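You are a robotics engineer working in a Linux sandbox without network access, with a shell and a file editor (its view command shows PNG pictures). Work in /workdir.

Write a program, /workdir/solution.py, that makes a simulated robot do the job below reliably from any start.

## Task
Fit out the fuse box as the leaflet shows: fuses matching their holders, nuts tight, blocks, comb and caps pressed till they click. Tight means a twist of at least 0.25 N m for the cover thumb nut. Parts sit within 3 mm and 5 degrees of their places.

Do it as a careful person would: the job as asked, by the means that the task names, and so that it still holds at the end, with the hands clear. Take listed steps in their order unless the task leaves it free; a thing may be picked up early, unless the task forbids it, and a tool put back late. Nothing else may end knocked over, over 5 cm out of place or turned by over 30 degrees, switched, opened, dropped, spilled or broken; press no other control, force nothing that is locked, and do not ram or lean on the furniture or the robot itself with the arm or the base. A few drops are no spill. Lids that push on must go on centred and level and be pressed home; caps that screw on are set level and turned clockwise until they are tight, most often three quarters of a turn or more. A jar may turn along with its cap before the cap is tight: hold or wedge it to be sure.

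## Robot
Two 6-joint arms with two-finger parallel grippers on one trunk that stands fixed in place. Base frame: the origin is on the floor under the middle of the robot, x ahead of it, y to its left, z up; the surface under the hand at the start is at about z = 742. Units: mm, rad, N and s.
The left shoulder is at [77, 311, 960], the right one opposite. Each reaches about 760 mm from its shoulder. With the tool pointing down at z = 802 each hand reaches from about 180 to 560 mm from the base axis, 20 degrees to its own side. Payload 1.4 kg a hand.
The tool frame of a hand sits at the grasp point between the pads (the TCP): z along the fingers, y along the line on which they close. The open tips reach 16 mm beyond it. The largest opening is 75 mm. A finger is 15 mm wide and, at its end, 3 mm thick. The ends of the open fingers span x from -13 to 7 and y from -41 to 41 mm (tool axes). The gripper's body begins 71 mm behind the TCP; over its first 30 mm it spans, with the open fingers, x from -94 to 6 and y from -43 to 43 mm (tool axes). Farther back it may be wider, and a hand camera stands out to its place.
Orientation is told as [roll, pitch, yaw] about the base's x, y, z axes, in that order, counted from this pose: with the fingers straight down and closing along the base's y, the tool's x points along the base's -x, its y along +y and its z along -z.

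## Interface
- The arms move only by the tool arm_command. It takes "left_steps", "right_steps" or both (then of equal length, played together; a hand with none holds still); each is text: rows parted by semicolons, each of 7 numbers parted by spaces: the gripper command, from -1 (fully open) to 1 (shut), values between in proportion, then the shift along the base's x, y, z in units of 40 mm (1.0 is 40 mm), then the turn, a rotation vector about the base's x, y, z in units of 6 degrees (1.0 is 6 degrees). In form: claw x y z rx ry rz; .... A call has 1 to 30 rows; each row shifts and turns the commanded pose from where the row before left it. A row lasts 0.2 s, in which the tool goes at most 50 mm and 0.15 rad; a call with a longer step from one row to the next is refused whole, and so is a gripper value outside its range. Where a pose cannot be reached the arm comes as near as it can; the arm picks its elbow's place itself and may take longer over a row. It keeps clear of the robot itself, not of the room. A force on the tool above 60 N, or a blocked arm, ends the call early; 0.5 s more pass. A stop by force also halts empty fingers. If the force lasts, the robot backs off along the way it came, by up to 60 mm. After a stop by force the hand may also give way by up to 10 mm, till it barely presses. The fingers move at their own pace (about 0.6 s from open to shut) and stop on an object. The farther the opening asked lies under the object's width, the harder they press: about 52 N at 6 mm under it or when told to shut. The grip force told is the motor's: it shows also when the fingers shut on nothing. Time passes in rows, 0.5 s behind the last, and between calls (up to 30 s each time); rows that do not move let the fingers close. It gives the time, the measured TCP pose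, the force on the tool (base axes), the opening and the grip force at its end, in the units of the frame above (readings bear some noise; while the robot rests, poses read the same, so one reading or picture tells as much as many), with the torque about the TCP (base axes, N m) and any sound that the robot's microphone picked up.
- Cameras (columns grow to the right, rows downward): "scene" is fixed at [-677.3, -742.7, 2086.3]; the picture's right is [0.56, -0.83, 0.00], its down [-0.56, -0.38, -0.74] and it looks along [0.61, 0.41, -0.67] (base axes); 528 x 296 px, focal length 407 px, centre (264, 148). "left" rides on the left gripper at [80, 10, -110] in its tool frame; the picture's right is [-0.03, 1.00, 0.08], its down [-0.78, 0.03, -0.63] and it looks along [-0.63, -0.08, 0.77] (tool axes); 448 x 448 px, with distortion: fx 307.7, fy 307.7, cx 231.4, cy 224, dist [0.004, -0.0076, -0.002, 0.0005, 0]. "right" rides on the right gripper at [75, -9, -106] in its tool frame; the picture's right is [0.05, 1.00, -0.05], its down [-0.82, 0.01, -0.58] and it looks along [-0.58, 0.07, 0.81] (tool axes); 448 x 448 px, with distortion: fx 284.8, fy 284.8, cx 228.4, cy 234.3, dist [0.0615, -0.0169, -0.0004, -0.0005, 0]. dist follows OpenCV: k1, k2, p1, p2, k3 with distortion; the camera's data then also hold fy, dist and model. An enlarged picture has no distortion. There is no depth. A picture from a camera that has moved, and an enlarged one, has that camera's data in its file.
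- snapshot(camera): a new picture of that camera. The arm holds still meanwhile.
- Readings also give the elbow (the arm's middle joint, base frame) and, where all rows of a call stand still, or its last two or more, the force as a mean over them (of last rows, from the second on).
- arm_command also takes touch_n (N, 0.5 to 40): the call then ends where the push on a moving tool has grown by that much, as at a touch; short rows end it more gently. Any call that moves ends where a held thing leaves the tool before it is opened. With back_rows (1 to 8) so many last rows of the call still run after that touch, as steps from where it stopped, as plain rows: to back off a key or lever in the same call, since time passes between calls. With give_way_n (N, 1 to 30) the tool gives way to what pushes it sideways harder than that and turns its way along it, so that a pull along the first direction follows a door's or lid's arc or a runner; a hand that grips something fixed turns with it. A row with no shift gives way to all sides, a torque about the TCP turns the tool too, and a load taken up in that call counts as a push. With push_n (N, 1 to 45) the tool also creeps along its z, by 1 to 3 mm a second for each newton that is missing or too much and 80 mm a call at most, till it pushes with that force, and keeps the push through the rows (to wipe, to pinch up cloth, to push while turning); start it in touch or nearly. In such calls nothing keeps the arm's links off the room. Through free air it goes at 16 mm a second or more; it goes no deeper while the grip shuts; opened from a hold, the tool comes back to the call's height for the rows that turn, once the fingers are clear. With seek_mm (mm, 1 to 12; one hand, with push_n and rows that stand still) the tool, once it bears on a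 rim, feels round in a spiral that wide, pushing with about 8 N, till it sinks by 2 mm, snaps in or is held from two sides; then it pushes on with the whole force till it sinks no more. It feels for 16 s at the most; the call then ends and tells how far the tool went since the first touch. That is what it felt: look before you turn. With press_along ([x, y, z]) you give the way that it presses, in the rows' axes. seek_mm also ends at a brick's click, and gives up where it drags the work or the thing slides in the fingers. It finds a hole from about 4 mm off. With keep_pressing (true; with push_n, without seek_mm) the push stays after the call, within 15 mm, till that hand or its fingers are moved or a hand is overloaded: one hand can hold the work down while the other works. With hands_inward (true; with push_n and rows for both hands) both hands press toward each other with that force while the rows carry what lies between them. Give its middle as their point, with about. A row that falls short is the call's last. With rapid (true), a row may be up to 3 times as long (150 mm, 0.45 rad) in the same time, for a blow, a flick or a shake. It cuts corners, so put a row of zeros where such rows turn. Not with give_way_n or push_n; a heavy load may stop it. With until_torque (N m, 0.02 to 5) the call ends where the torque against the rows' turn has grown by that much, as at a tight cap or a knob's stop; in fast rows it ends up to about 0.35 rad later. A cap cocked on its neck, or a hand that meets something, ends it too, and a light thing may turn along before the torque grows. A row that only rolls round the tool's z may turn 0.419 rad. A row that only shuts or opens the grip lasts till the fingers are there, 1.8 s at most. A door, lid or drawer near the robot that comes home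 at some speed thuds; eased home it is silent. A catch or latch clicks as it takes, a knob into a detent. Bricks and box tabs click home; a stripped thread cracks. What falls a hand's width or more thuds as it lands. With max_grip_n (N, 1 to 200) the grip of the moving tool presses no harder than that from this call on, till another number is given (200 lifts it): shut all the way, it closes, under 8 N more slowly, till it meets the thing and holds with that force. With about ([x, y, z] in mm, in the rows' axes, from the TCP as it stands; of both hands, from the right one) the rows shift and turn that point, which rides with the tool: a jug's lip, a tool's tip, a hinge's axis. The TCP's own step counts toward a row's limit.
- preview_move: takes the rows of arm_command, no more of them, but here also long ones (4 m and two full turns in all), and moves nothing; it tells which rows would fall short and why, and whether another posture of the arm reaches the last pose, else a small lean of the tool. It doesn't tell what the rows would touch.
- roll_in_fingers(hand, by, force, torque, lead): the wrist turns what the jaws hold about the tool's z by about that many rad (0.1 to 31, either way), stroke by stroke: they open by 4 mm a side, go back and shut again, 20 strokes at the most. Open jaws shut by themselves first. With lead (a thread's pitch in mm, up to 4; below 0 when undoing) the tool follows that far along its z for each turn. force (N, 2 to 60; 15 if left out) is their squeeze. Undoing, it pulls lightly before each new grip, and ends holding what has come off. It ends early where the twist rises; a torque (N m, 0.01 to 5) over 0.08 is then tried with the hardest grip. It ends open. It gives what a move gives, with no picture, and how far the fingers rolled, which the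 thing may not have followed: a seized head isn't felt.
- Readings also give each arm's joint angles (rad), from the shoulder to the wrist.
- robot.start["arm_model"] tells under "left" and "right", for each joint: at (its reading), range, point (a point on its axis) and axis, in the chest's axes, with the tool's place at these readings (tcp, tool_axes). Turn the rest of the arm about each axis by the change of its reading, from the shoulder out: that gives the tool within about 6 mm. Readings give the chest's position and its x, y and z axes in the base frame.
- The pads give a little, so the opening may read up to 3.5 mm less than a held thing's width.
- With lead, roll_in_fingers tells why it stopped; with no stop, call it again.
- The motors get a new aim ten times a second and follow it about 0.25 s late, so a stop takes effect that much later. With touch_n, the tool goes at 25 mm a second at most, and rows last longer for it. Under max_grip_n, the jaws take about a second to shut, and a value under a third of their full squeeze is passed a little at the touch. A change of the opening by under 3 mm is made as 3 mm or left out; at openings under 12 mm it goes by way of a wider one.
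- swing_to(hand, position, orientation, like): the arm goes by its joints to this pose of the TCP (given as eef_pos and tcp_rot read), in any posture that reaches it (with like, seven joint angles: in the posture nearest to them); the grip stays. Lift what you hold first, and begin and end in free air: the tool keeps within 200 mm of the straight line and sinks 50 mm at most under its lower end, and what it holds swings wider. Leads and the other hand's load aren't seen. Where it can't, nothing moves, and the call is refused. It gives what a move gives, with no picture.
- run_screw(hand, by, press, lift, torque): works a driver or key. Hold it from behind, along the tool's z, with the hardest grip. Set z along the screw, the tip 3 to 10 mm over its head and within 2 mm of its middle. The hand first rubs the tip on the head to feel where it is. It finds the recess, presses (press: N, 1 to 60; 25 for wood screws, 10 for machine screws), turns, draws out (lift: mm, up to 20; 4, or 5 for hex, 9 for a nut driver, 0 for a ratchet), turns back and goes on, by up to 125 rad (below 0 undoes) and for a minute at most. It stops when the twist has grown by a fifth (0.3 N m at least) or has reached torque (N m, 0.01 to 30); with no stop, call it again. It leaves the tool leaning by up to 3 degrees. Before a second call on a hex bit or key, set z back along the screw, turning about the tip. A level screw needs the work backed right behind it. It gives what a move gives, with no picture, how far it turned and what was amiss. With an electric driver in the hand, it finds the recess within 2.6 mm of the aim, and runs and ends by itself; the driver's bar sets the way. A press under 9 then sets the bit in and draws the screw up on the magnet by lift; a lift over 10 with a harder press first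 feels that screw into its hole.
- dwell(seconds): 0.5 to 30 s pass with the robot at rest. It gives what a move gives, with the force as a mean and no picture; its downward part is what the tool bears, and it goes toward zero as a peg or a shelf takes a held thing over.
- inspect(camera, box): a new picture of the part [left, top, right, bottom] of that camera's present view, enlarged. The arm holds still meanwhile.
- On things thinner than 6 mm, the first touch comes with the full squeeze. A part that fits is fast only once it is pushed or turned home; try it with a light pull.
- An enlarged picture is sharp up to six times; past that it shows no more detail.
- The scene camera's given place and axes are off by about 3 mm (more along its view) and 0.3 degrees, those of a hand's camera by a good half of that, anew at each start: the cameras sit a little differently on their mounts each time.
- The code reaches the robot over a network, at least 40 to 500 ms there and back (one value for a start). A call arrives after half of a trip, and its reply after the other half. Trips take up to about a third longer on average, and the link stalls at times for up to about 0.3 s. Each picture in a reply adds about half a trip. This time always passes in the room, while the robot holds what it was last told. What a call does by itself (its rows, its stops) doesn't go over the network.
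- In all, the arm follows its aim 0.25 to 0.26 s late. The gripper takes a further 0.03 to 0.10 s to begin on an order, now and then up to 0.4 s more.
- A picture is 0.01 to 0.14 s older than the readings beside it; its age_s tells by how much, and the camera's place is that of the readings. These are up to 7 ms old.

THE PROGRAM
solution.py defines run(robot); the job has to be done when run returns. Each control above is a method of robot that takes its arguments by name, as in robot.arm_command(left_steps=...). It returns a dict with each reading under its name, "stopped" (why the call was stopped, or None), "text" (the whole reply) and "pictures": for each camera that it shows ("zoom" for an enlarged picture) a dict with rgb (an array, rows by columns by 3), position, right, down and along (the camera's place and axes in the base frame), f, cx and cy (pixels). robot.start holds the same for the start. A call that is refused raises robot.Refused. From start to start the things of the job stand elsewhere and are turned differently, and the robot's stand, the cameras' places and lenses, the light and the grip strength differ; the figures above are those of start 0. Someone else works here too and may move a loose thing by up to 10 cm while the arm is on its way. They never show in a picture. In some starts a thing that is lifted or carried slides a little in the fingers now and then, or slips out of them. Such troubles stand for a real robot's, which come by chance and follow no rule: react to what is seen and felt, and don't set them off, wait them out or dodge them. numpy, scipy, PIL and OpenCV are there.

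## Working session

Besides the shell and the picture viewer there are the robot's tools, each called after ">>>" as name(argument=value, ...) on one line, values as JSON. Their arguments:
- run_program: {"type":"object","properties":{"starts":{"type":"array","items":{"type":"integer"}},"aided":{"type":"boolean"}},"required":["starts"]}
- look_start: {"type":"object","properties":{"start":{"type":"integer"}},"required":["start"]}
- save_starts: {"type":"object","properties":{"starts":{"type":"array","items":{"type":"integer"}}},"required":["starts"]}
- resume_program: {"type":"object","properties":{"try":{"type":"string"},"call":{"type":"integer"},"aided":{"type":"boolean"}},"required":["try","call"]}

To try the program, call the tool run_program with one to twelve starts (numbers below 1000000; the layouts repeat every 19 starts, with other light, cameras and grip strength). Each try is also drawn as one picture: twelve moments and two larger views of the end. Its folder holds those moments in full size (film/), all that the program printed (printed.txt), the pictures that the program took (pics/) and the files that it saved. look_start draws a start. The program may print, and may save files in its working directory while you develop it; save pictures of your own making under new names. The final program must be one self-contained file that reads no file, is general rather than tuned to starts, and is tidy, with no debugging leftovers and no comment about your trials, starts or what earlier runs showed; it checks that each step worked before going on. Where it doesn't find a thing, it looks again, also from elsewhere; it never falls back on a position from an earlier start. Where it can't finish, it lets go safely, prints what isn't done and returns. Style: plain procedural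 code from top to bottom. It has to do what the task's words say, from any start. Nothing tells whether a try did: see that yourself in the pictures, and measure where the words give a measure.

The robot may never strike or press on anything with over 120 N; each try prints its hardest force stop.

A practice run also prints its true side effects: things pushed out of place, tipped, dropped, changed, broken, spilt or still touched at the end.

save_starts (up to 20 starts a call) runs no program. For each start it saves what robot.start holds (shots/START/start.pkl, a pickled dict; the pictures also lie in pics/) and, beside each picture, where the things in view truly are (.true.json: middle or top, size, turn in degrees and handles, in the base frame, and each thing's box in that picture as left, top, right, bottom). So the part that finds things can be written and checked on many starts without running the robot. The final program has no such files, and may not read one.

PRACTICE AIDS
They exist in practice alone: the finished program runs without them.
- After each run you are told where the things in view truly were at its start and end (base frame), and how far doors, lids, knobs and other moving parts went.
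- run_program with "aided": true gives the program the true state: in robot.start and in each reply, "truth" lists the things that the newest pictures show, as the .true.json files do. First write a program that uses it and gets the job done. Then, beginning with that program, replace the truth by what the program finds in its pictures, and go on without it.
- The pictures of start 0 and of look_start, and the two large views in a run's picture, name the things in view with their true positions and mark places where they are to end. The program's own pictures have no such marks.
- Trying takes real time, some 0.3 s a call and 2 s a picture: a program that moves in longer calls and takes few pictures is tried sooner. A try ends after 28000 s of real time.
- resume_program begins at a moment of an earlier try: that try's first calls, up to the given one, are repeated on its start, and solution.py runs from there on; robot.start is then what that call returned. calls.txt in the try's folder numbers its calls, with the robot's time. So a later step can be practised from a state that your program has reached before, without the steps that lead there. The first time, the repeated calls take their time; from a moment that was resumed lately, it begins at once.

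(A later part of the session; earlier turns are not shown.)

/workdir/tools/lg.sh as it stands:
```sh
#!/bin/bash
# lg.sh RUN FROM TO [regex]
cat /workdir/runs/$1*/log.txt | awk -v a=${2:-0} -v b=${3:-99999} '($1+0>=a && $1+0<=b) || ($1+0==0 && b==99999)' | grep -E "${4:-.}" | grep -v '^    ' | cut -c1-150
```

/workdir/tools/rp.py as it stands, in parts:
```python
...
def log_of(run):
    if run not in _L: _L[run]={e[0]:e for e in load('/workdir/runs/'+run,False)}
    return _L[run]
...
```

View /tmp/a.png

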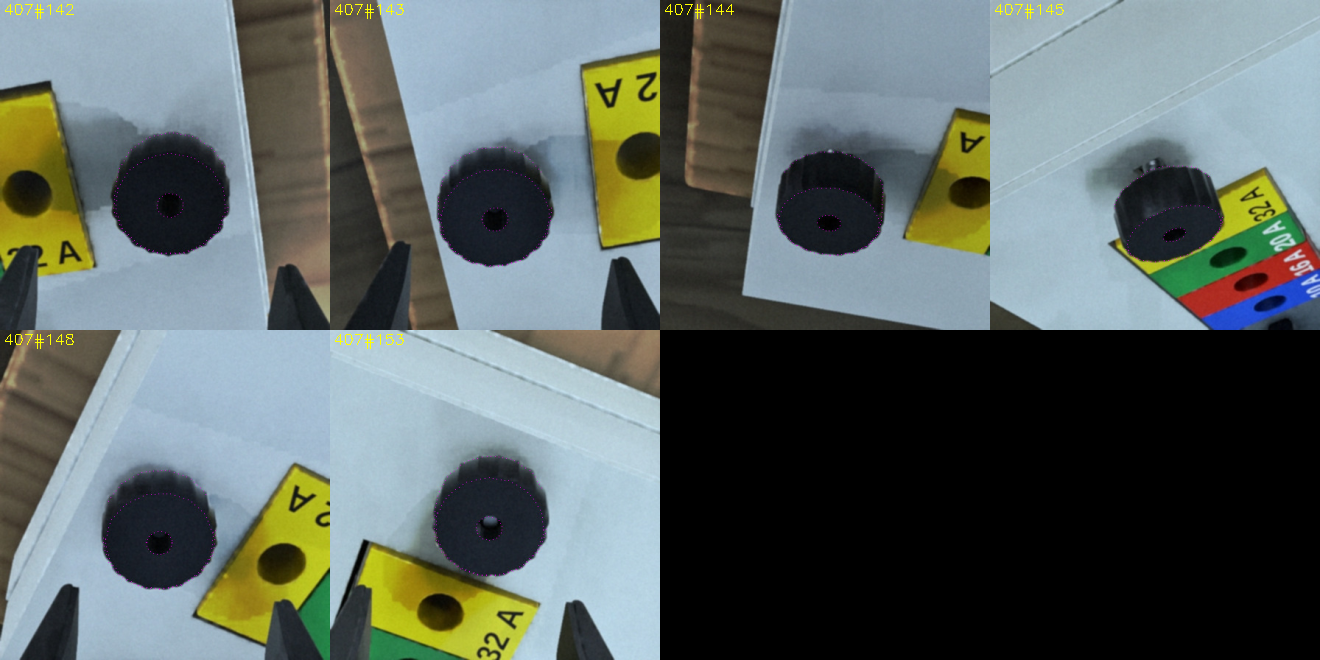

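```bash
cd /workdir; cat src/i_plan.py | sed -n 1,120p; grep -n "PAD_Z\b.*=\|TIP_Z" src/*.py | head; cat tools/calls.py
```

```text
# ---------------------------------------------------------------------------
# Planning: which hand takes a part, by which grip, and where it is put down or handed over on the way
# ---------------------------------------------------------------------------
BLOCK_Z = 24.5
HANDY_PLACES, REGRIP_PLACES = ((360, 380), (360, -380), (500, 480), (500, -480)), ((330, 0), (380, 300), (380, -300))
# How far a part goes straight down onto its seat, and how far the hand may lean there (degrees)
STRAIGHT = {"isolator": 21, "holder": 21, "comb": 12, "cover": 21, "nut": 18, "fuse": 28, "cap": 18}
MOST_LEAN = {"isolator": 32, "holder": 32, "comb": 42, "cover": 52, "nut": 42, "fuse": 52, "cap": 42}


def seat_of(world, thing, place):
    """The pose in the box's frame of a part in this slot (from the isolator's, which is 0) or on this side."""
    x = SLOT_EDGES[place:place + 2].mean() if thing.kind != "nut" else STUD_X * place
    return shift(world.size * np.array({
        "comb": (4.1, TERMINAL_Y, BLOCK_Z + SHOULDER_Z - 8.6), "cover": (0, 0, RIM_Z), "nut": (x, 0, RIM_Z + COVER_Z),
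        "fuse": (x, 0, BLOCK_Z + SHOULDER_Z), "cap": (x, 0, BLOCK_Z + NOSE_Z)}.get(thing.kind, (x, 0, BLOCK_Z))))


def grip_table(rows):
    return Record(T=np.reshape([row[0] for row in rows], (-1, 4, 4)), width=np.array([row[1] for row in rows]),
                  cost=np.array([row[2] for row in rows]))


def pinch_poses(point, axis):
    """The tool's poses all round that close along this axis with the pads on this point."""
    z = rot(axis, np.arange(0, 360, 5) * DEG) @ np.roll(axis, 1)
    return np.concatenate([pose(np.stack([np.cross(y, z), y + 0 * z, z], -1), point - PAD_Z * z) for y in (axis, -axis)])


def low_poses(point, axis, up):
    """Pinches of a thin thing that touches the table at this point: however they lean, the fingers end just over the table."""
    T = pinch_poses(point, axis)
    T = T[T[:, :3, 2] @ up < -0.7]
    return shift(np.outer(1.8 - ((apply(T, gripper_balls(0)[0]) - point) @ up).min(1), up)) @ T


def bar_grips(size):
    """Grips on the bar of a comb that lies on its side, with one finger midway between two pins."""
    grips = []
    for x, up in itertools.product((np.mean(COMB_PINS[:2]), np.mean(COMB_PINS[3:])), (EY, -EY)):
        for T in low_poses(size * ((x, 0, 11.55) - 5 * up), EZ, up):
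            T = shift(spaced(-8 * EX, 8 * EX, 0.5)) @ T
            across, _, along = apply(inverse(T), size * np.outer(COMB_PINS, EX)).T
            room = np.max([along - 16, across - 7, 0.62 * (finger_back(along) - across)], 0).min(0) - 2 * size
            if room.max() > 1.5:
                grips.append((T[room.argmax()], 5.9 * size, 1 + 12 / room.max() ** 2))
    return grips


def top_grips(size):
    """Grips on the very top of a fuse that stands at the edge of the reach, where the camera all but meets the table."""
    turns = list(itertools.product((0, 5, 10), range(-64, -56), range(-20, 21, 5)))
    pads = pose(Rotation.from_euler("ZYZ", turns, degrees=True).as_matrix() @ TOOL_DOWN, 36.5 * size * EZ)
    return [(T @ shift(-PAD_Z * EZ), 10 * size, 3 + roll ** 2 / 20) for T, (_, _, roll) in zip(pads, turns)]


@functools.lru_cache(None)
def grips_of(kind, size):
    """The ways to hold a kind of thing: the tool's pose in the thing's frame, the width held, and a cost.
    Only those that cost less than 1 serve for seating it."""
    half = 17.8 if kind == "isolator" else 10.8
    pinches = {
        "cover": [((x, -45.85, 40), EY, 14.9, abs(x) / 50) for x in (0, -25, 25)]
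                 + [((x, 0, 27), EX, 39.2, 12) for x in (-82.4, 82.4)] + [((0, 42.45, 27), EY, 39.2, 6)],
        "comb": [((0, y, 21.5), EX, 24, abs(y) / 3) for y in (0, -3.5, 3.5)] + [((0, 0, 22.5), EY, 9.6, 0)],
        "fuse": [((x, 0, 33), EY, 10, abs(x) / 7) for x in (0, -3.5, 3.5)],
        "cap": [((0, 0, 14), EY, 18.8, 0)] + [((x, 0, z), EY, 18.8, 1) for x in (-2, 2) for z in (7, 16)],
        "nut": [((0, 0, z), EY, 24.6, cost) for z, cost in ((11, 0), (13.5, 1), (2.5, 1))],
    }.get(kind, [((x, 0, 44), EY, 44, abs(x) / 20) for x in (0, -4, 4)]
          + [((0, y, z), EX, 2 * half, 1) for y, z in ((0, 40), (-30, 18), (30, 18))]
          + [((0, y, 14.9), EZ, SHOULDER_Z, 1) for y in (-35, 35)])
    grips = [(T, size * width, cost) for point, axis, width, cost in pinches for T in pinch_poses(size * np.array(point), axis)]
    if kind == "fuse":
        grips += [(T, 10 * size, 1) for T in low_poses(size * np.array([5, 0, 31]), EY, -EX)] + top_grips(size)
    return grip_table(grips + (bar_grips(size) if kind == "comb" else []))


def alike_poses(thing, T):
    """Groups of poses that a round thing's symmetry makes the same as T; those in a group differ only in heading."""
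    if thing.kind not in ROUND:
        return [T[None]]
    end_over_end = shift(2 * middle_of(solids_of(thing)) * EZ) @ spin(EY, math.pi)
    if abs(T[2, 2]) > 0.5:
        return [T @ spin(EZ, np.arange(0, 360, 15) * DEG)]
    return [T[None], (T @ end_over_end)[None]][:1 + (thing.kind == "fuse")]


def slanted_grips(thing):
    """Grips with one finger lower than the other, which need a wider opening. They take a thing that is propped up
    or lies too far off for other grips, but serve only to bring it to a better place."""
    grips, found = grips_of(thing.kind, thing.size), []
    if np.abs(thing.T[2, :3]).max() < math.cos(7 * DEG):
        widths = grips.width + 5 * np.round(8 * np.abs((thing.T @ grips.T)[:, 2, 1]))
        return Record(T=grips.T, width=np.minimum(widths, FULL_OPENING - 7), cost=grips.cost + 5)
    levels = corners_at(thing, thing.T)[:, 2]
    for T, width in zip(thing.T @ grips.T, grips.width):
        for slant in np.array([-35, -25, -15, 15, 25, 35]) * DEG if T[2, 2] < -0.55 else ():
            slanted = T @ shift(14 * EZ) @ spin(EX, slant) @ shift(-14 * EZ)
            across = round(width + 0.5 * np.ptp(levels) * abs(slant))
            lower, upper = np.sort(apply(slanted, gripper_balls(across + 7)[0][:12])[:, 2].reshape(2, -1).min(1))
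            if 1.3 + (across + 7 + width) / 2 * abs(slanted[2, 1]) < 0.65 * np.ptp(levels):
                slanted[2, 3] += max(levels.min() + 1.3 - lower, levels.max() - np.clip(0.45 * np.ptp(levels), 9, 17) - upper)
                found.append((inverse(thing.T) @ slanted, across, 3 + 8 * abs(slant)))
    return grip_table(found)


def grip_costs(world, thing, poses, grips, maps, straight=12, spare=7):
    """What each grip of each arm costs (endless if it can't be had) at poses that differ only in heading and place."""
    costs = np.full((len(poses), 2, len(grips.T)), np.inf)
    alone = height_maps(world.table_z, [] if any(arm.held for arm in world.arms) else [(solids_of(thing), poses[0])])
    lean = np.arccos(-(poses[0] @ grips.T)[:, 2, 2].clip(-1, 1))
    for (k, arm), width in itertools.product(enumerate(world.arms), np.unique(grips.width[lean < 70 * DEG])):
        which = np.flatnonzero((lean < 70 * DEG) & (grips.width == width))
        tips, body = (apply(poses[0] @ grips.T[which], balls) for balls in hand_balls(arm, width + 7))
        which = which[(headroom(alone[TIGHT], tips) > 0) & (headroom(alone[HAND_BALL], body) > 0)]
        rows, columns = np.nonzero(arm_joints(arm.hand, poses[:, None] @ grips.T[which])[1] > -0.1)
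        if len(rows):
            q, room = joints_for(arm, poses[rows] @ grips.T[which[columns]])
src/f_move.py:6:FULL_OPENING, PAD_Z = 75.0, 10.0
"""calls.py RUN FROM TO : readings per call"""
import sys,glob
sys.path.insert(0,'/workdir/tools')
from rp import *
run=glob.glob('/workdir/runs/'+sys.argv[1]+'*')[0].split('/')[-1]; L=log_of(run)
np.set_printoptions(precision=1,suppress=True,linewidth=200)
for n in range(int(sys.argv[2]),int(sys.argv[3])+1):
    if n not in L: continue
    e=L[n]; r=e[3]
    if e[1]=='inspect': print(n,'pic',e[2]['camera']); continue
    hs=[h for h in HANDS if h+'_steps' in e[2]] or HANDS
    for h in hs:
        rows=e[2].get(h+'_steps','')
        print(n,h[0],len(rows.split(';')),np.array(r[h+'_eef_pos']),np.array(r[h+'_tcp_rot'])/DEG,'F',np.array(r[h+'_contact_force']),'tz',r[h+'_ft_torque'][2],'gap',r[h+'_finger_gap'],'STOP' if r['stopped'] else '', np.round(r[h+'_joint angles'],2).tolist() if len(sys.argv)>4 else '')
```

```bash
cd /workdir; for r in runs/046_* runs/047_* runs/049_* runs/051_*; do [ -f $r/log.txt ] && awk -v R=${r: -3} '/nut stroke/{h=$4" "$5" "$6} /nut twists/{p2=p1; p1=$0; t=1} /nut SEATED/{ if(t){ sub(/ T\?.*/,"",p1); sub(/ T\?.*/,"",p2); sub(/.*twists /,"",p1); sub(/.*twists /,"",p2); sub(/\] .*/,"]",p1); sub(/\] .*/,"]",p2); gsub(/\.0/,"",p1); gsub(/\.0/,"",p2); print R, h, "|", p2, "|", p1, "|", $NF; t=0} }' $r/log.txt; done | cut -c1-230
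```

```text
304 left 232.5 5.0 | 7.4 [6 1 9 14 35] | 7.5 [-4 35 47] | -1.6]
304 right 240.0 5.0 | 7.3 [2 3 8 6 5 5 1 1 6 20] | 7.4 [-8 16 20 35 48] | -1.1]
308 left 225.0 5.0 | 6.2 [1 3 5 0 1 7 4 14 20] | 6.3 [1 17 31 35 44 47] | -1.0]
308 right 240.0 .00 | 6.2 [-1 -1 2 0 -2 14 34] | 6.4 [7 29 28 39 44 52] | 0.3]
310 left 240.0 .00 | 5.5 [4 24] | 5.5 [-4 48] | -1.6]
310 right 232.5 5.0 | 5.5 [7 6 12 16 20] | 5.6 [0 20 38 54] | 0.6]
311 left 232.5 5.0 | 5.7 [6 1 4 6 1 4 15 28] | 5.8 [3 32 42 44 48] | 0.3]
311 right 240.0 .00 | 5.7 [2 6 3 15 14 36] | 5.8 [-1 32 51] | 0.4]
312 left 232.5 .00 | 7.7 [6 3 5 4 0 5 17 17 17 22] | 7.8 [2 36 56] | -1.7]
312 right 232.5 .00 | 7.7 [2 0 6 4 1 8 7 16 28] | 7.7 [0 43 54] | -0.4]
314 left 232.5 5.0 | 6.4 [-1 2 6 4 5 4 9 15 25] | 6.5 [1 30 36 38 48] | 0.7]
314 right 240.0 .00 | 6.3 [3 6 6 15 29] | 6.4 [1 28 40 45 55] | -0.3]
317 left 232.5 .00 | 6.3 [3 2 1 2 9 12 42] | 6.4 [-2 35 35 37 46 52] | -1.8]
317 right 232.5 5.0 | 6.3 [5 6 6 3 3 14 23] | 6.4 [-2 28 35 37 44 45 58] | 1.6]
318 left 232.5 .00 | 6.7 [6 -1 7 18] | 6.9 [-1 11 17 23 31 32 51] | 0.9]
318 right 240.0 5.0 | 6.8 [12 27] | 6.9 [-5 24 36 40 46 49] | 0.0]
319 left 240.0 .00 | 7.3 [5 2 3 5 4 6 3 1 5 14 26] | 7.5 [1 25 40 36 46 51] | 0.0]
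319 right 240.0 .00 | 7.4 [28] | 7.5 [5 31 52] | 1.6]
320 left 240.0 .00 | 5.2 [7 6 3 -1 6 3 4 7 23] | 5.4 [5 37 34 37 39 51] | -1.1]
320 left 225.0 10.0 | 5.2 [4 7 8 19] | 5.4 [1 10 27 33 41 47] | 0.6]
326 left 247.5 10.0 | 5.7 [17 17 50] | 5.8 [-19 27 29 57] | -1.9]
326 left 225.0 10.0 | 5.7 [20] | 5.8 [-3 31 41 48] | 0.9]
327 left 225.0 5.0 | 6.2 [3 0 0 5 1 3 6 11 26] | 6.3 [5 22 32 42 43 54] | -1.2]
327 right 240.0 .00 | 6.2 [0 9 31] | 6.3 [3 22 28 34 44 42 61] | 0.3]
328 left 240.0 .00 | 6.7 [4 0 0 1 3 4 3 1 4 16 25] | 6.8 [0 23 30 37 57] | 0.6]
328 right 232.5 5.0 | 6.7 [1 2 14 19] | 6.9 [2 22 31 37 36 43 69] | 0.8]
336 left 232.5 .00 | 6.2 [4 -1 5 0 4 20] | 6.3 [4 21 26 32 31 38 47] | -0.4]
336 left 225.0 10.0 | 6.2 [19] | 6.4 [0 22 30 37 45 49] | 0.8]
366 left 240.0 .00 | 6.7 [1 2 3 2 4 -1 1 4 4 16 23] | 6.8 [-4 23 28 36 37 43 53] | 0.7]
366 right 232.5 .00 | 6.7 [3 6 17 33] | 6.8 [-2 27 41 41 56] | -0.3]
381 left 247.5 10.0 | 5.8 [1 1 1 3 27] | 6 [4 17 26 22 34 44 48] | -1.9]
381 left 225.0 10.0 | 5.8 [1 28] | 5.9 [1 33 41 45 54] | 1.8]
388 left 232.5 .00 | 7.7 [0 2 3 4 2 4 15 14 27] | 7.8 [-3 25 37 41 48] | 0.4]
388 right 240.0 5.0 | 7.6 [1 3 14 19] | 7.7 [2 23 35 39 46 48] | -0.7]
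390 left 232.5 5.0 | 6.3 [1 4 3 2 0 6 13 27] | 6.4 [-2 27 39 37 46 56] | 0.0]
390 right 247.5 10.0 | 6.3 [8 28] | 6.4 [-6 13 44 33 40 52] | -0.3]
391 left 232.5 .00 | 5.5 [-4 4 10 14 16 20] | 5.6 [-1 34 48] | -2.2]
391 right 240.0 .00 | 5.6 [14 9 13 20] | 5.7 [7 46 31 27 43 22 24] | 0.2]
392 left 232.5 .00 | 6.2 [2 2 1 11 4 23] | 6.3 [-1 19 28 40 48] | -1.1]
392 right 240.0 .00 | 6.1 [3 20] | 6.2 [4 28 35 42 43 45] | 0.4]
393 left 232.5 .00 | 6.3 [4 2 2 1 5 16 22] | 6.4 [5 24 33 38 45 47] | -1.2]
393 right 232.5 5.0 | 6.3 [1 2 4 0 3 11 23] | 6.4 [3 27 32 37 44 51] | 0.7]
394 left 232.5 5.0 | 6.8 [2 7 0 14 38] | 6.9 [-2 34 32 49] | 0.8]
394 right 240.0 5.0 | 6.8 [14 29] | 6.9 [-3 32 42 42 57] | -0.9]
395 left 232.5 .00 | 7.4 [3 10 13 33] | 7.5 [4 31 39 39 46 64] | -1.8]
395 right 232.5 5.0 | 7.4 [10 7 5 21] | 7.5 [1 29 29 38 43 44 56] | 1.8]
396 left 240.0 .00 | 5.3 [5 0 11 11 9 9 5 9 17 23] | 5.5 [0 38 39 29 12 24 39 33] | -0.7]
396 left 225.0 10.0 | 5.3 [2 5 2 15 20] | 5.5 [-3 17 32 35 38 42 43] | 0.3]
397 left 217.5 10.0 | 7.5 [4 2 4 27] | 7.6 [4 22 33 37 44 46 50] | 1.6]
397 right 247.5 10.0 | 7.5 [2 0 6 3 1 1 2 1 7 25] | 7.6 [0 31 39 35 43 42 46] | -0.4]
398 right 232.5 5.0 | 5.7 [1 1 2 8 11 9 13 14 20] | 5.9 [-3 25 30 20 30 38 46 51] | -1.3]
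398 right 240.0 .00 | 5.6 [5 5 0 13 23] | 5.8 [-6 18 24 31 38 39 40 46] | 0.8]
408 left 240.0 .00 | 7.3 [4 4 1 3 1 0 4 3 5 20] | 7.4 [-1 19 26 41 37 46 47] | 0.5]
408 right 225.0 5.0 | 7.5 [5 8 10 12 12 9 5 5 15 21] | 7.6 [-5 25 37 45 53] | 1.0]
399 left 225.0 5.0 | 7.4 [0 -1 2 4 -3 -2 8 18] | 7.5 [-6 27 36 40 48] | -0.2]
399 right 240.0 5.0 | 7.3 [2 1 2 3 2 5 3 4 2 8 25] | 7.5 [-6 19 25 36 29 35 50] | 0.2]
400 left 247.5 10.0 | 5.8 [-1 3 3 11 35] | 6 [-10 16 24 24 32 38 51] | -0.3]
400 left 225.0 10.0 | 4.8 [13 25] | 5.1 [-2 13 8 10 12 15 14 8 9 22 35 35 41 39 52] | 2.5]
401 left 240.0 .00 | 7.2 [4 8 6 3 5 1 6 29] | 7.3 [0 22 36 37 52] | -1.6]
401 left 232.5 5.0 | 7.2 [4 26] | 7.3 [4 29 33 41 48] | -0.3]
402 left 247.5 10.0 | 5.6 [5 19] | 5.8 [-5 18 25 35 45 40 42 55] | -1.2]
402 left 225.0 5.0 | 5.3 [5 -3 1 17 19] | 5.7 [0 2 2 6 12 8 10 9 9 10 17 14 15 22 23 24 26 34 22 31 33] | 1.9]
403 left 225.0 5.0 | 6.2 [4 5 -1 3 6 2 3 8 18] | 6.3 [0 21 26 35 40 55] | 0.3]
403 right 240.0 .00 | 6.2 [4 11 24] | 6.3 [6 22 23 33 41 48] | 0.8]
404 left 240.0 .00 | 6.7 [3 -2 1 3 5 2 -1 4 3 14 24] | 6.8 [5 43 27 37 45 49] | 0.7]
404 right 232.5 .00 | 6.7 [5 0 11 25] | 6.8 [7 25 28 32 33 52] | 0.9]
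405 left 240.0 .00 | 5.2 [6 7 0 4 3 3 3 9 19] | 5.3 [-1 25 35 37 52] | -1.8]
405 right 225.0 5.0 | 5.3 [3 7 3 8 24] | 5.4 [2 29 38 47] | 1.1]
406 left 232.5 5.0 | 5.9 [3 6 12 15 26] | 6 [-10 50] | -1.2]
406 right 240.0 5.0 | 5.6 [5 -1 8 7 22] | 5.8 [-1 21 30 28 35 43 46 52] | -0.4]
407 left 232.5 .00 | 7.5 [0 3 4 2 8 16 27] | 7.6 [-2 23 37 42 48] | -3.2]
407 right 240.0 .00 | .67 [4 10 25] | 1.2 [1 5 2 4 5 3 -2 2 0 2 2 2 7 5 6 9 14 17 21 26 25 31 32 32 44] | 5.6]
407 right 240.0 .00 | 1.9 [7 1 35] | 2.3 [-3 1 0 -3 2 -3 0 4 3 5 2 9 10 3 11 23 29 31 42 53] | 4.0]
407 right 240.0 .00 | 4.7 [5 20] | 4.9 [0 11 17 15 22 21 30 29 48] | 2.4]
409 left 232.5 .00 | 6.5 [2 -3 -1 2 3 -1 6 17 12 14 20] | 6.6 [-6 22 26 40 50] | -1.3]
409 right 240.0 .00 | 6.3 [-1 6 1 9 23] | 6.5 [-5 20 24 31 38 42 38 51] | 0.9]
423 left 240.0 .00 | 6.6 [9 10 13 3 15 13 8 8 29] | 6.7 [-1 4 21 24 31 35 37 44 53] | -1.0]
423 right 232.5 .00 | 6.9 [3 7 12 21] | 7 [0 11 28 37 39 47] | 0.2]
427 left 240.0 .00 | 7.3 [3 -2 4 7 -1 5 5 5 11 20] | 7.4 [-6 20 30 32 47] | -3.4]
427 right 232.5 5.0 | 7.5 [8 4 7 13 12 17 25] | 7.6 [11 48] | 0.3]
```

```bash
cd /workdir; tools/lg.sh 051_start400 0 3000 'nut (twists|SEATED|stroke|measure|lowered)' | cut -c1-200 | tail -22; tools/lg.sh 051_start402 0 3000 'nut (twists|SEATED|stroke|measure|lowered)' | cut -c1-200 | tail -20; cat > tools/nutz.py <<'E'
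import sys,glob
sys.path.insert(0,'/workdir/tools')
from rp import *
for run in sorted(sum([glob.glob('/workdir/runs/'+a+'*') for a in sys.argv[1:]],[])):
    run=run.split('/')[-1]
    try: L=log_of(run)
    except Exception as e: print(run,e); continue
    last={}
    for n in sorted(L):
        r=L[n][3]
        for t in (r.get('truth') or []) if isinstance(r,dict) else []:
            if 'nut' in str(t)[:80] or 'cover' in str(t)[:80]: last[str(t)[:30]]=(n,t)
    print(run)
    for k,v in last.items(): print('   ',v)
E
python3 tools/nutz.py 051_start400 | cut -c1-400 | head
```

```text
1025 nut measure .65 [-0.2 1.3 0.3 0.3] .50 [-1.8 -1.9 0.0 -0.4 -0.6 -0.9] #125
1025 nut SEATED? .50 [-1.6 -1.9 0.2] [1.0 -0.3 -0.3] 
1040 nut measure .73 [0.9 0.4 -0.5 -0.9] .97 [-0.1 0.2 -0.0 -1.0 0.0 -0.3] #129
1046 nut measure .74 .47 [-0.7 -0.1 -0.0 -1.6] [-1.1 0.3 0.3 -0.2] .80 [0.1 -0.7 -0.0 3.5 -0.2 1.2] #130
1053 nut measure .67 .53 [-0.3 -0.7 0.3 -1.8] [-0.2 -0.9 -0.1 -0.3] .74 [-0.1 0.4 -0.0 -1.9 0.1 -0.6] #131
1059 nut measure .70 .52 [0.2 0.2 -0.7 -1.7] [-0.2 0.2 -0.7 -1.8] .78 [0.1 0.0 -0.0 -0.2 0.1 -0.1] #132
1068 nut lowered [1.3 -0.4 4.7] [-1.1 0.2 5.3] 
1073 nut measure .78 [0.3 1.4 -0.6 -0.4] .87 [0.4 1.0 0.0 -1.7 1.2 3.3] #133
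1073 nut SEATED? .87 [0.2 0.5 -0.3] [-0.4 0.2 6.4] 
1073 nut stroke left 225.0 10.0 
1077 nut measure .65 [-0.0 -2.4 1.5 -0.5] .66 [-0.5 -0.0 -0.0 -0.5 -3.7 3.7] #134
1085 nut twists .62 [9.0 6.0 8.0] T? 
1092 nut twists 1.2 [4.0 6.0 4.0] T? 
1101 nut twists 1.9 [4.0 5.0 7.0] T? 
1109 nut twists 2.5 [1.0 5.0 5.0] T? 
1116 nut twists 3.1 [3.0 2.0 7.0] T? 
1123 nut twists 3.8 [4.0 4.0 0.0] T? 
1131 nut twists 4.4 [3.0 3.0 5.0] T? 
1138 nut twists 4.8 [13.0 25.0] T? 
1157 nut twists 5.1 [-2.0 13.0 8.0 10.0 12.0 15.0 14.0 8.0 9.0 22.0 35 35 41 39 52] T? 
1162 nut measure .77 [-0.1 1.3 -1.3 -0.4] .66 [0.6 2.2 0.0 -1.3 2.6 -0.2] #135
1162 nut SEATED? .66 [0.9 1.8 0.1] [-0.9 -0.0 2.5] 
1005 nut measure .70 [0.0 1.0 -0.6 0.3] .82 [0.2 0.3 0.0 -0.4 0.0 -0.3] #124
1011 nut measure .66 .73 [-0.2 -0.6 0.9 -0.3] [-0.3 2.3 0.9 -0.2] .81 [-0.3 -0.9 0.0 1.3 -0.0 0.8] #125
1019 nut measure .62 .74 [-0.0 -2.0 0.5 0.2] [0.0 0.1 -0.1 -0.2] .80 [0.0 -0.2 0.0 0.6 0.0 0.4] #126
1031 nut lowered [0.0 -0.1 5.7] [-2.6 -2.6 3.0] 
1036 nut measure .65 [-0.0 -1.6 0.4 0.1] .73 [0.3 1.4 -0.0 -2.2 -0.4 2.6] #127
1036 nut SEATED? .73 [0.5 1.1 0.0] [-0.5 0.7 6.6] 
1036 nut stroke left 225.0 5.0 
1040 nut measure .60 [0.4 -0.9 -0.2 -0.5] .55 [-0.3 0.5 0.0 -2.3 -0.7 2.2] #128
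1049 nut twists .62 [0.0 3.0 1.0] T[0.5 -0.0 4.6]0 
1056 nut twists 1.2 [6.0 6.0 5.0] T[0.5 -0.0 4.6]0 
1066 nut twists 1.9 [6.0 3.0 3.0] T[0.5 -0.0 3.6]0 
1073 nut twists 2.5 [2.0 6.0 4.0] T[0.5 -0.0 3.6]0 
1080 nut twists 3.1 [6.0 0.0 3.0] T[0.5 -0.0 2.6]0 
1087 nut twists 3.8 [1.0 5.0 6.0] T[0.5 -0.0 2.6]0 
1094 nut twists 4.4 [10.0 -1.0 4.0] T[0.5 -0.0 1.6]0 
1101 nut twists 5.0 [6.0 0.0 9.0] T[0.5 -0.0 1.6]0 
1110 nut twists 5.3 [5.0 -3.0 1.0 17.0 19.0] T[0.5 -0.0 0.6]0 
1135 nut twists 5.7 [0.0 2.0 2.0 6.0 12.0 8.0 10.0 9.0 9.0 10.0 17.0 14.0 15.0 22.0 23.0 24.0 26.0 34 22.0 31 33] T[0.4 -1.0 0.6]0 
1140 nut measure .80 [-0.2 2.2 -1.2 -1.6] .69 [1.4 -0.6 -0.0 1.6 1.0 0.9] #129
1140 nut SEATED? .69 [0.9 -0.3 0.1] [-0.5 0.3 1.9] 
051_start400
    (1638, {'name': 'fuse box cover', 'centre': [521.0, 87.0, 806.0], 'size': [219.0, 133.0, 49.0], 'yaw': -83.0, 'tilt': 0, 'foot_top_z': [782.0, 830.0]})
    (1638, {'name': 'cover thumb nut', 'centre': [509.0, 176.0, 823.0], 'size': [27.0, 27.0, 15.0], 'yaw': 26.0, 'tilt': 0, 'foot_top_z': [815.0, 830.0]})
```

```bash
cd /workdir; cat src/f_move.py; sed -n 1,110p src/j_hands.py
```

```text
# ---------------------------------------------------------------------------
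# Moving and looking
# ---------------------------------------------------------------------------
FULL_OPENING, PAD_Z = 75.0, 10.0
# With the elbow bent less than this (rad), the readings tell the hand's place only roughly
STRETCHED = 0.95
# A command that is turned farther than this from the tool's pose makes the arm count as blocked
MOST_LEAD = 28 * DEG


class Trouble(Exception):
    """A step did not work; the text says what was seen or felt."""


def listen(world, reply):
    """A click while a part is being seated tells that it is home, a pop that it has come off again."""
    if world.seating and world.seating.kind in CLICKING:
        clicked = "click" in reply["text"] or "snap" in reply["text"]
        world.seating.fast = (world.seating.fast or clicked) and "pop" not in reply["text"]


def take_in(world, reply):
    for arm in world.arms:
        arm.q = arm_joints(arm.hand, read_pose(reply, arm.hand))[0]
        arm.gap = reply[arm.hand + "_finger_gap"]
        arm.force = np.array(reply.get(arm.hand + "_mean force", reply[arm.hand + "_contact_force"]))
        arm.torque = np.array(reply[arm.hand + "_ft_torque"])
        if arm.held:
            arm.held.T = tool_pose(arm) @ inverse(arm.grasp)
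            arm.held.last_seen = centre_of(arm.held)
    log_reply(reply)
    listen(world, reply)


def other_arm(world, arm):
    return world.arms[arm is world.arms[0]]


def tool_pose(arm):
    return true_tool(arm.hand, arm.errors, arm.q)


def joint_path(hand, start, end, pace=1.0):
    """The joints after each row of an even move; pace 1 is as fast as rows may go."""
    poses = arm_chain(hand, np.linspace(start, end, 21))[0]
    steps = difference(poses[:-1], poses[1:])
    rows = 20 * max(length(steps[:, :3]).max() / 0.145, length(steps[:, 3:]).max() / 45) / pace
    return list(np.linspace(start, end, int(rows) + 2)[1:])


def play(world, arm, stops, pace=1.0, still=0, **options):
    """Command the arm through these joint settings, with the fingers told to go to arm.opening."""
    path = [arm.command]
    for q in stops:
        path += joint_path(arm.hand, path[-1], np.clip(q, JOINT_LOW + 0.005, JOINT_HIGH - 0.005), pace)
    path += path[-1:] * still
    for first in range(0, len(path) - 1, 30):
        part = np.array(path[first:first + 31])
        T = arm_chain(arm.hand, part)[0]
        rows = np.column_stack([np.full(len(T) - 1, 1 - 2 * arm.opening / FULL_OPENING), np.diff(T[:, :3, 3], axis=0) / 40,
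                                rotvec(T[1:, :3, :3] @ T[:-1, :3, :3].swapaxes(1, 2)) / (6 * DEG)])
        text = ";".join(" ".join(f"{value:.5f}" for value in row) for row in rows)
        reply = world.robot.arm_command(**{arm.hand + "_steps": text}, **options)
        take_in(world, reply)
        arm.command = part[-1]
        if reply["stopped"] or "out of reach" in reply["text"]:
            take_in(world, world.robot.dwell(seconds=1))
            arm.command, arm.bias = arm.q, 0.0
            raise Trouble(reply["stopped"] or "the arm did not get there")


def spring_leads(arm, T):
    """How far the joints' commands must run ahead per newton that the pads exert, and how far that turns the command."""
    _, points, axes = arm_chain(arm.hand, arm_joints(arm.hand, T)[0])
    leads = 1e-3 * np.cross(axes, apply(T, [PAD_Z * EZ]) - points) / JOINT_STIFFNESS[:, None]
    return leads, axes.swapaxes(-1, -2) @ leads


def push_lead(arm, T, push):
    """The lead for a push down. It slants a little where the command would else turn too far."""
    leads, turns = spring_leads(arm, T)
    excess = max(push - MOST_LEAD / length(turns[:, 2]), 0) * turns[:, 2]
    return leads @ np.append(np.linalg.pinv(turns[:, :2]) @ excess, -push)


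def steer(world, arm, poses, pace=0.3, push=0.0, **options):
    """Lead the tool through these poses. The command runs ahead by what the joints' friction holds back."""
    q, room = joints_for(arm, np.array(poses))
    if not len(room) or room.min() < 0:
        raise Trouble(f"that is out of the {arm.hand} arm's reach")
    lag = JOINT_LAG * np.clip(np.diff([arm.q, *q], axis=0) / 0.002, -1, 1)
    play(world, arm, q + arm.bias + ([push_lead(arm, T, push) for T in poses] if push else lag), pace, **options)


def settle(world, arm, T, tolerance, tries=6, point=PAD_Z * EZ):
    """Bring the tool to T in free air, till this point of it is no more than the tolerance off sideways.
    A stretched arm comes to rest less surely, so less is made of each reading."""
    goal = joints_for(arm, T)[0]
    gain = 0.8 if goal[2] > STRETCHED - 0.15 else 0.5
    for k in range(tries):
        off, command = apply(tool_pose(arm), point) - apply(T, point), arm.command + gain * (goal - arm.q)
        if length(off * (1, 1, 0.4)) < tolerance and length(difference(tool_pose(arm), T)[:3]) < 0.02:
            break
        if k == 0 and np.abs(goal - arm.q).max() > 0.02:
            steer(world, arm, [T])
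        elif length(difference(*arm_chain(arm.hand, np.array([arm.q, command]))[0])[3:]) < 20:
            play(world, arm, [command], 0.3)
        else:
            break
        lead = arm.command - arm.q
        arm.bias = np.clip(arm.bias, lead - 1.4 * JOINT_LAG, lead + 1.4 * JOINT_LAG)
    world.settled.append((k, round(float(length(off * (1, 1, 0.4))), 1)))  # dev


def set_opening(world, arm, opening, **options):
    arm.opening = min(max(opening, 0.0), FULL_OPENING)
    play(world, arm, [], still=2, **options)


def hand_body(arm):
    """What a hand hides from the other hand's camera."""
    x, y, z = arm.mount[:3, 3]
    behind = [rod(-44, 0, 42, (-215, -100), "black", 0), cuboid((0, x + 25), (y - 20, y + 20), (z - 35, z + 15), "black", 0)]
    return gripper_shape(round(arm.gap)) + behind, tool_pose(arm)


def picture(world, arm, box=(0, 0, 448, 448)):
    reply = world.robot.inspect(camera=arm.hand, box=[int(v) for v in box])
    listen(world, reply)
    shot = reply["pictures"]["zoom"]
    camera, (solids, T) = true_camera(arm, arm.errors, arm.q), hand_body(other_arm(world, arm))
    riders = [(gripper_shape(round(arm.gap)), inverse(tool_pose(arm)) @ camera), (solids, inverse(T) @ camera)]
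    return Record(image=cv2.GaussianBlur(shot["rgb"], (0, 0), 0.7), f=shot["f"], arm=arm, q=arm.q,
                  centre=np.array([shot["cx"], shot["cy"]]) - 0.5, camera=camera,
                  riders=[(solids, inverse(P)) for solids, P in riders if unit(inverse(P)[:3, 3])[2] > 0.5])


def close_up(world, arm, points, margin=10):
    """An enlarged picture of these points, with a margin in mm."""
    seen = apply(inverse(true_camera(arm, arm.errors, arm.q)), points)
    at = project(arm.lens, seen).clip(0, 448)
    side = np.clip(np.ptp(at, axis=0).max() + 2 * margin * arm.lens.f / max(seen[:, 2].mean(), 50), 90, 448)
    corner = np.clip((at.min(0) + at.max(0) - side) / 2, 0, 448 - side).astype(int)
    return picture(world, arm, (*corner, *(corner + int(side))))


def new_world(robot):
    world = Record(robot=robot, arms=[], things=[], table_z=740.0, size=1.0, seating=None, unexplored=UNEXPLORED, reserved=[])
    for hand in HANDS:
        shot = robot.start["pictures"][hand]
        u, _, v = np.linalg.svd(np.stack([shot["right"], shot["down"], shot["along"]], 1))
        start = read_pose(robot.start, hand)
        world.arms.append(Record(
            hand=hand, errors=np.zeros(len(ERROR_SPREAD)), mount=inverse(start) @ pose(u @ v, shot["position"]),
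            lens=Record(f=shot["f"], centre=np.array([shot["cx"], shot["cy"]])),
            command=arm_joints(hand, start)[0], bias=0.0, opening=FULL_OPENING, held=None))
    kit = ([("box", None), ("leaflet", None), ("cover", None), ("rack", None)] + [("holder", c) for c in COLOURS]
           + [("isolator", None), ("comb", None)] + [("fuse", c) for c in COLOURS] + [("cap", None)] * 4 + [("nut", None)] * 2)
    world.things = [Record(kind=kind, colour=colour, size=1.0, T=None, ends_known=False, last_seen=np.zeros(3),
                           grips_tried=[], turns=0, fast=False, seat=None, number=k) for k, (kind, colour) in enumerate(kit)]
    world.box, world.leaflet = world.things[:2]
    world.settled = []  # dev
    take_in(world, robot.start)
    return world


# ---------------------------------------------------------------------------
# Picking up, putting down, handing over and dragging
# ---------------------------------------------------------------------------
IN_HAND_SPREAD = (2, 3, 2, 2, 1, 2)


def way_up(world, arm, T, straight):
    """Poses from T up till the hand is clear. Past the straight part it tips outward, which keeps it within reach."""
    heights = np.array([0, straight, *np.arange(straight + 15, 140, 15)])
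    tipping = np.cross(unit((T[:3, 3] - arm_base(arm.hand)) * (1, 1, 0)), EZ)
    poses = pose(rot(tipping, np.maximum(heights - straight, 0) / 450) @ T[:3, :3], T[:3, 3] + np.outer(heights, EZ))
    q, room = joints_for(arm, poses)
    free = clearance(arm, q, max(arm.gap, arm.opening), surroundings(world, arm.held), HAND_BALL, load=load_of(arm)) > 5
    last = np.append(free & (heights > 35), True).argmax()
    return poses[(np.arange(len(poses)) <= last) & ((room > 0.01) | (heights == 0))]


def come_over(world, arm, T, straight=12):
    """Bring the hand over the pose T. Returns the way down, which ends the straight part above it."""
    park(world, other_arm(world, arm))
    way = way_up(world, arm, T, straight)[::-1]
    if len(way) < 2:
        raise Trouble(f"that is out of the {arm.hand} arm's reach")
    travel(world, arm, joints_for(arm, way[0])[0])
    settle(world, arm, way[0], 2)
    return way[:-1]


def withdraw(world, arm, straight=12):
    way = way_up(world, arm, tool_pose(arm), straight)[1:]
    if len(way):
        steer(world, arm, way, 0.35)


def close_on(world, arm, thing, grip, width):
    set_opening(world, arm, 0, max_grip_n=25 if thing.kind == "fuse" else 200)
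    log(thing, 'closed', arm.gap, width, difference(thing.T @ grip, tool_pose(arm)) / (DEG, DEG, DEG, 1, 1, 1))
    if not np.clip((0.7 - abs(tool_pose(arm)[2, 1])) * width, 2, max(width - 4.5, 2)) < arm.gap < width + 2.5:
        thing.ends_known = False
        raise Trouble(f"the fingers closed to {arm.gap:.1f} mm, not on the {name_of(thing)}")
    return nudged(grip, difference(thing.T @ grip, tool_pose(arm)) * (0, 1, 0, 1, 0, 1))


def let_go(world, arm, spare):
    arm.held = None
    set_opening(world, arm, arm.gap + 2 + spare)


def check_grip(world, arm):
    """See how the held thing sits in the fingers; it may have tipped or swung between them."""
    thing, solids, others = arm.held, solids_of(arm.held), bodies_of(world, arm.held)
    look, pads = [close_up(world, arm, corners_at(thing, thing.T), 15)], tool_pose(arm) @ shift(PAD_Z * EZ)
    best = fit_widely(look, solids, thing.T, others, IN_HAND_SPREAD, (6, 3, 1.5, 1), pads)
    for angle, axis in itertools.product((12, -12, 22, -22, 32, -32), (EX, EY)):
        if best.support < 0.55:
            swung = pads @ spin(axis, angle * DEG) @ inverse(pads) @ thing.T
            fit = fit_edges(look, solids, swung, others, IN_HAND_SPREAD, (6, 3, 1.5, 1), pads)
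            best = fit if fit.support > best.support + 0.1 else best
    log(thing, 'in hand', best.support, difference(arm.grasp, inverse(best.T) @ tool_pose(arm)) / (DEG, DEG, DEG, 1, 1, 1), draw=(look, solids, best.T))
    if best.support > 0.5:
        arm.grasp, thing.T = inverse(best.T) @ tool_pose(arm), best.T


def reach_down(world, arm, T):
    """Bring the open fingers to a grip. If that is just over the table, a stretched arm finds the height by touch."""
    if arm.q[2] < STRETCHED and apply(T, gripper_balls(round(arm.gap))[0])[:, 2].min() < world.table_z + 5:
        settle(world, arm, shift(4 * EZ) @ T, 1.2, 4)
        steer(world, arm, [T], 0.1, 1.5)
    else:
        settle(world, arm, T, 0.8, 4)


def pick_up(world, thing, leg):
    """Take the thing from where it lies. Returns False if a last look shows that it lies otherwise than planned."""
    arm, maps, (straight, spare) = leg.arm, surroundings(world), way_out(world, thing)
    arm.opening = min(leg.width + 35, FULL_OPENING)
    thing.grips_tried.append(leg.grip)
    way = come_over(world, arm, leg.start @ leg.grip, straight)
    examine(world, arm, thing, leg.start)
    if thing.T is None or length(difference(leg.start, thing.T) * (60, 60, 60, 1, 1, 1)) > 8:
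        return False
    q, way = joints_for(arm, thing.T @ leg.grip)[0], thing.T @ inverse(leg.start) @ way
    spare = max([spare] + [s for s in (12, 20) if clearance(arm, q, leg.width + s, maps, EASY) > 0])
    set_opening(world, arm, leg.width + spare)
    steer(world, arm, way)
    settle(world, arm, way[-1], 1.2)
    if q[2] < STRETCHED + 0.3:
        look = [close_up(world, arm, corners_at(thing, thing.T), 15)]
        fit = fit_widely(look, solids_of(thing), thing.T, bodies_of(world, thing), (0.5, 0.5, 1, 4, 4, 3), (6, 3, 1.5, 1))
        log(thing, 'again', q[2], fit.support, centre_of(thing, fit.T) - centre_of(thing), draw=(look, solids_of(thing), fit.T))
        thing.T = fit.T if fit.support > 0.4 else thing.T
    reach_down(world, arm, thing.T @ leg.grip)
    arm.rest = rests_of(world, thing)[0]
    arm.grasp, arm.held = close_on(world, arm, thing, leg.grip, leg.width), thing
    withdraw(world, arm, straight)
    check_grip(world, arm)
    return True


def put_down(world, arm, place):
    thing = arm.held
    come_over(world, arm, place @ arm.grasp)
    check_grip(world, arm)
    T = place @ arm.grasp
    steer(world, arm, way_up(world, arm, T, 12)[:0:-1])
    settle(world, arm, shift(5 * EZ) @ T, 1.2)
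    steer(world, arm, [shift(-2 * EZ) @ T], 0.1)
    let_go(world, arm, 10)
```

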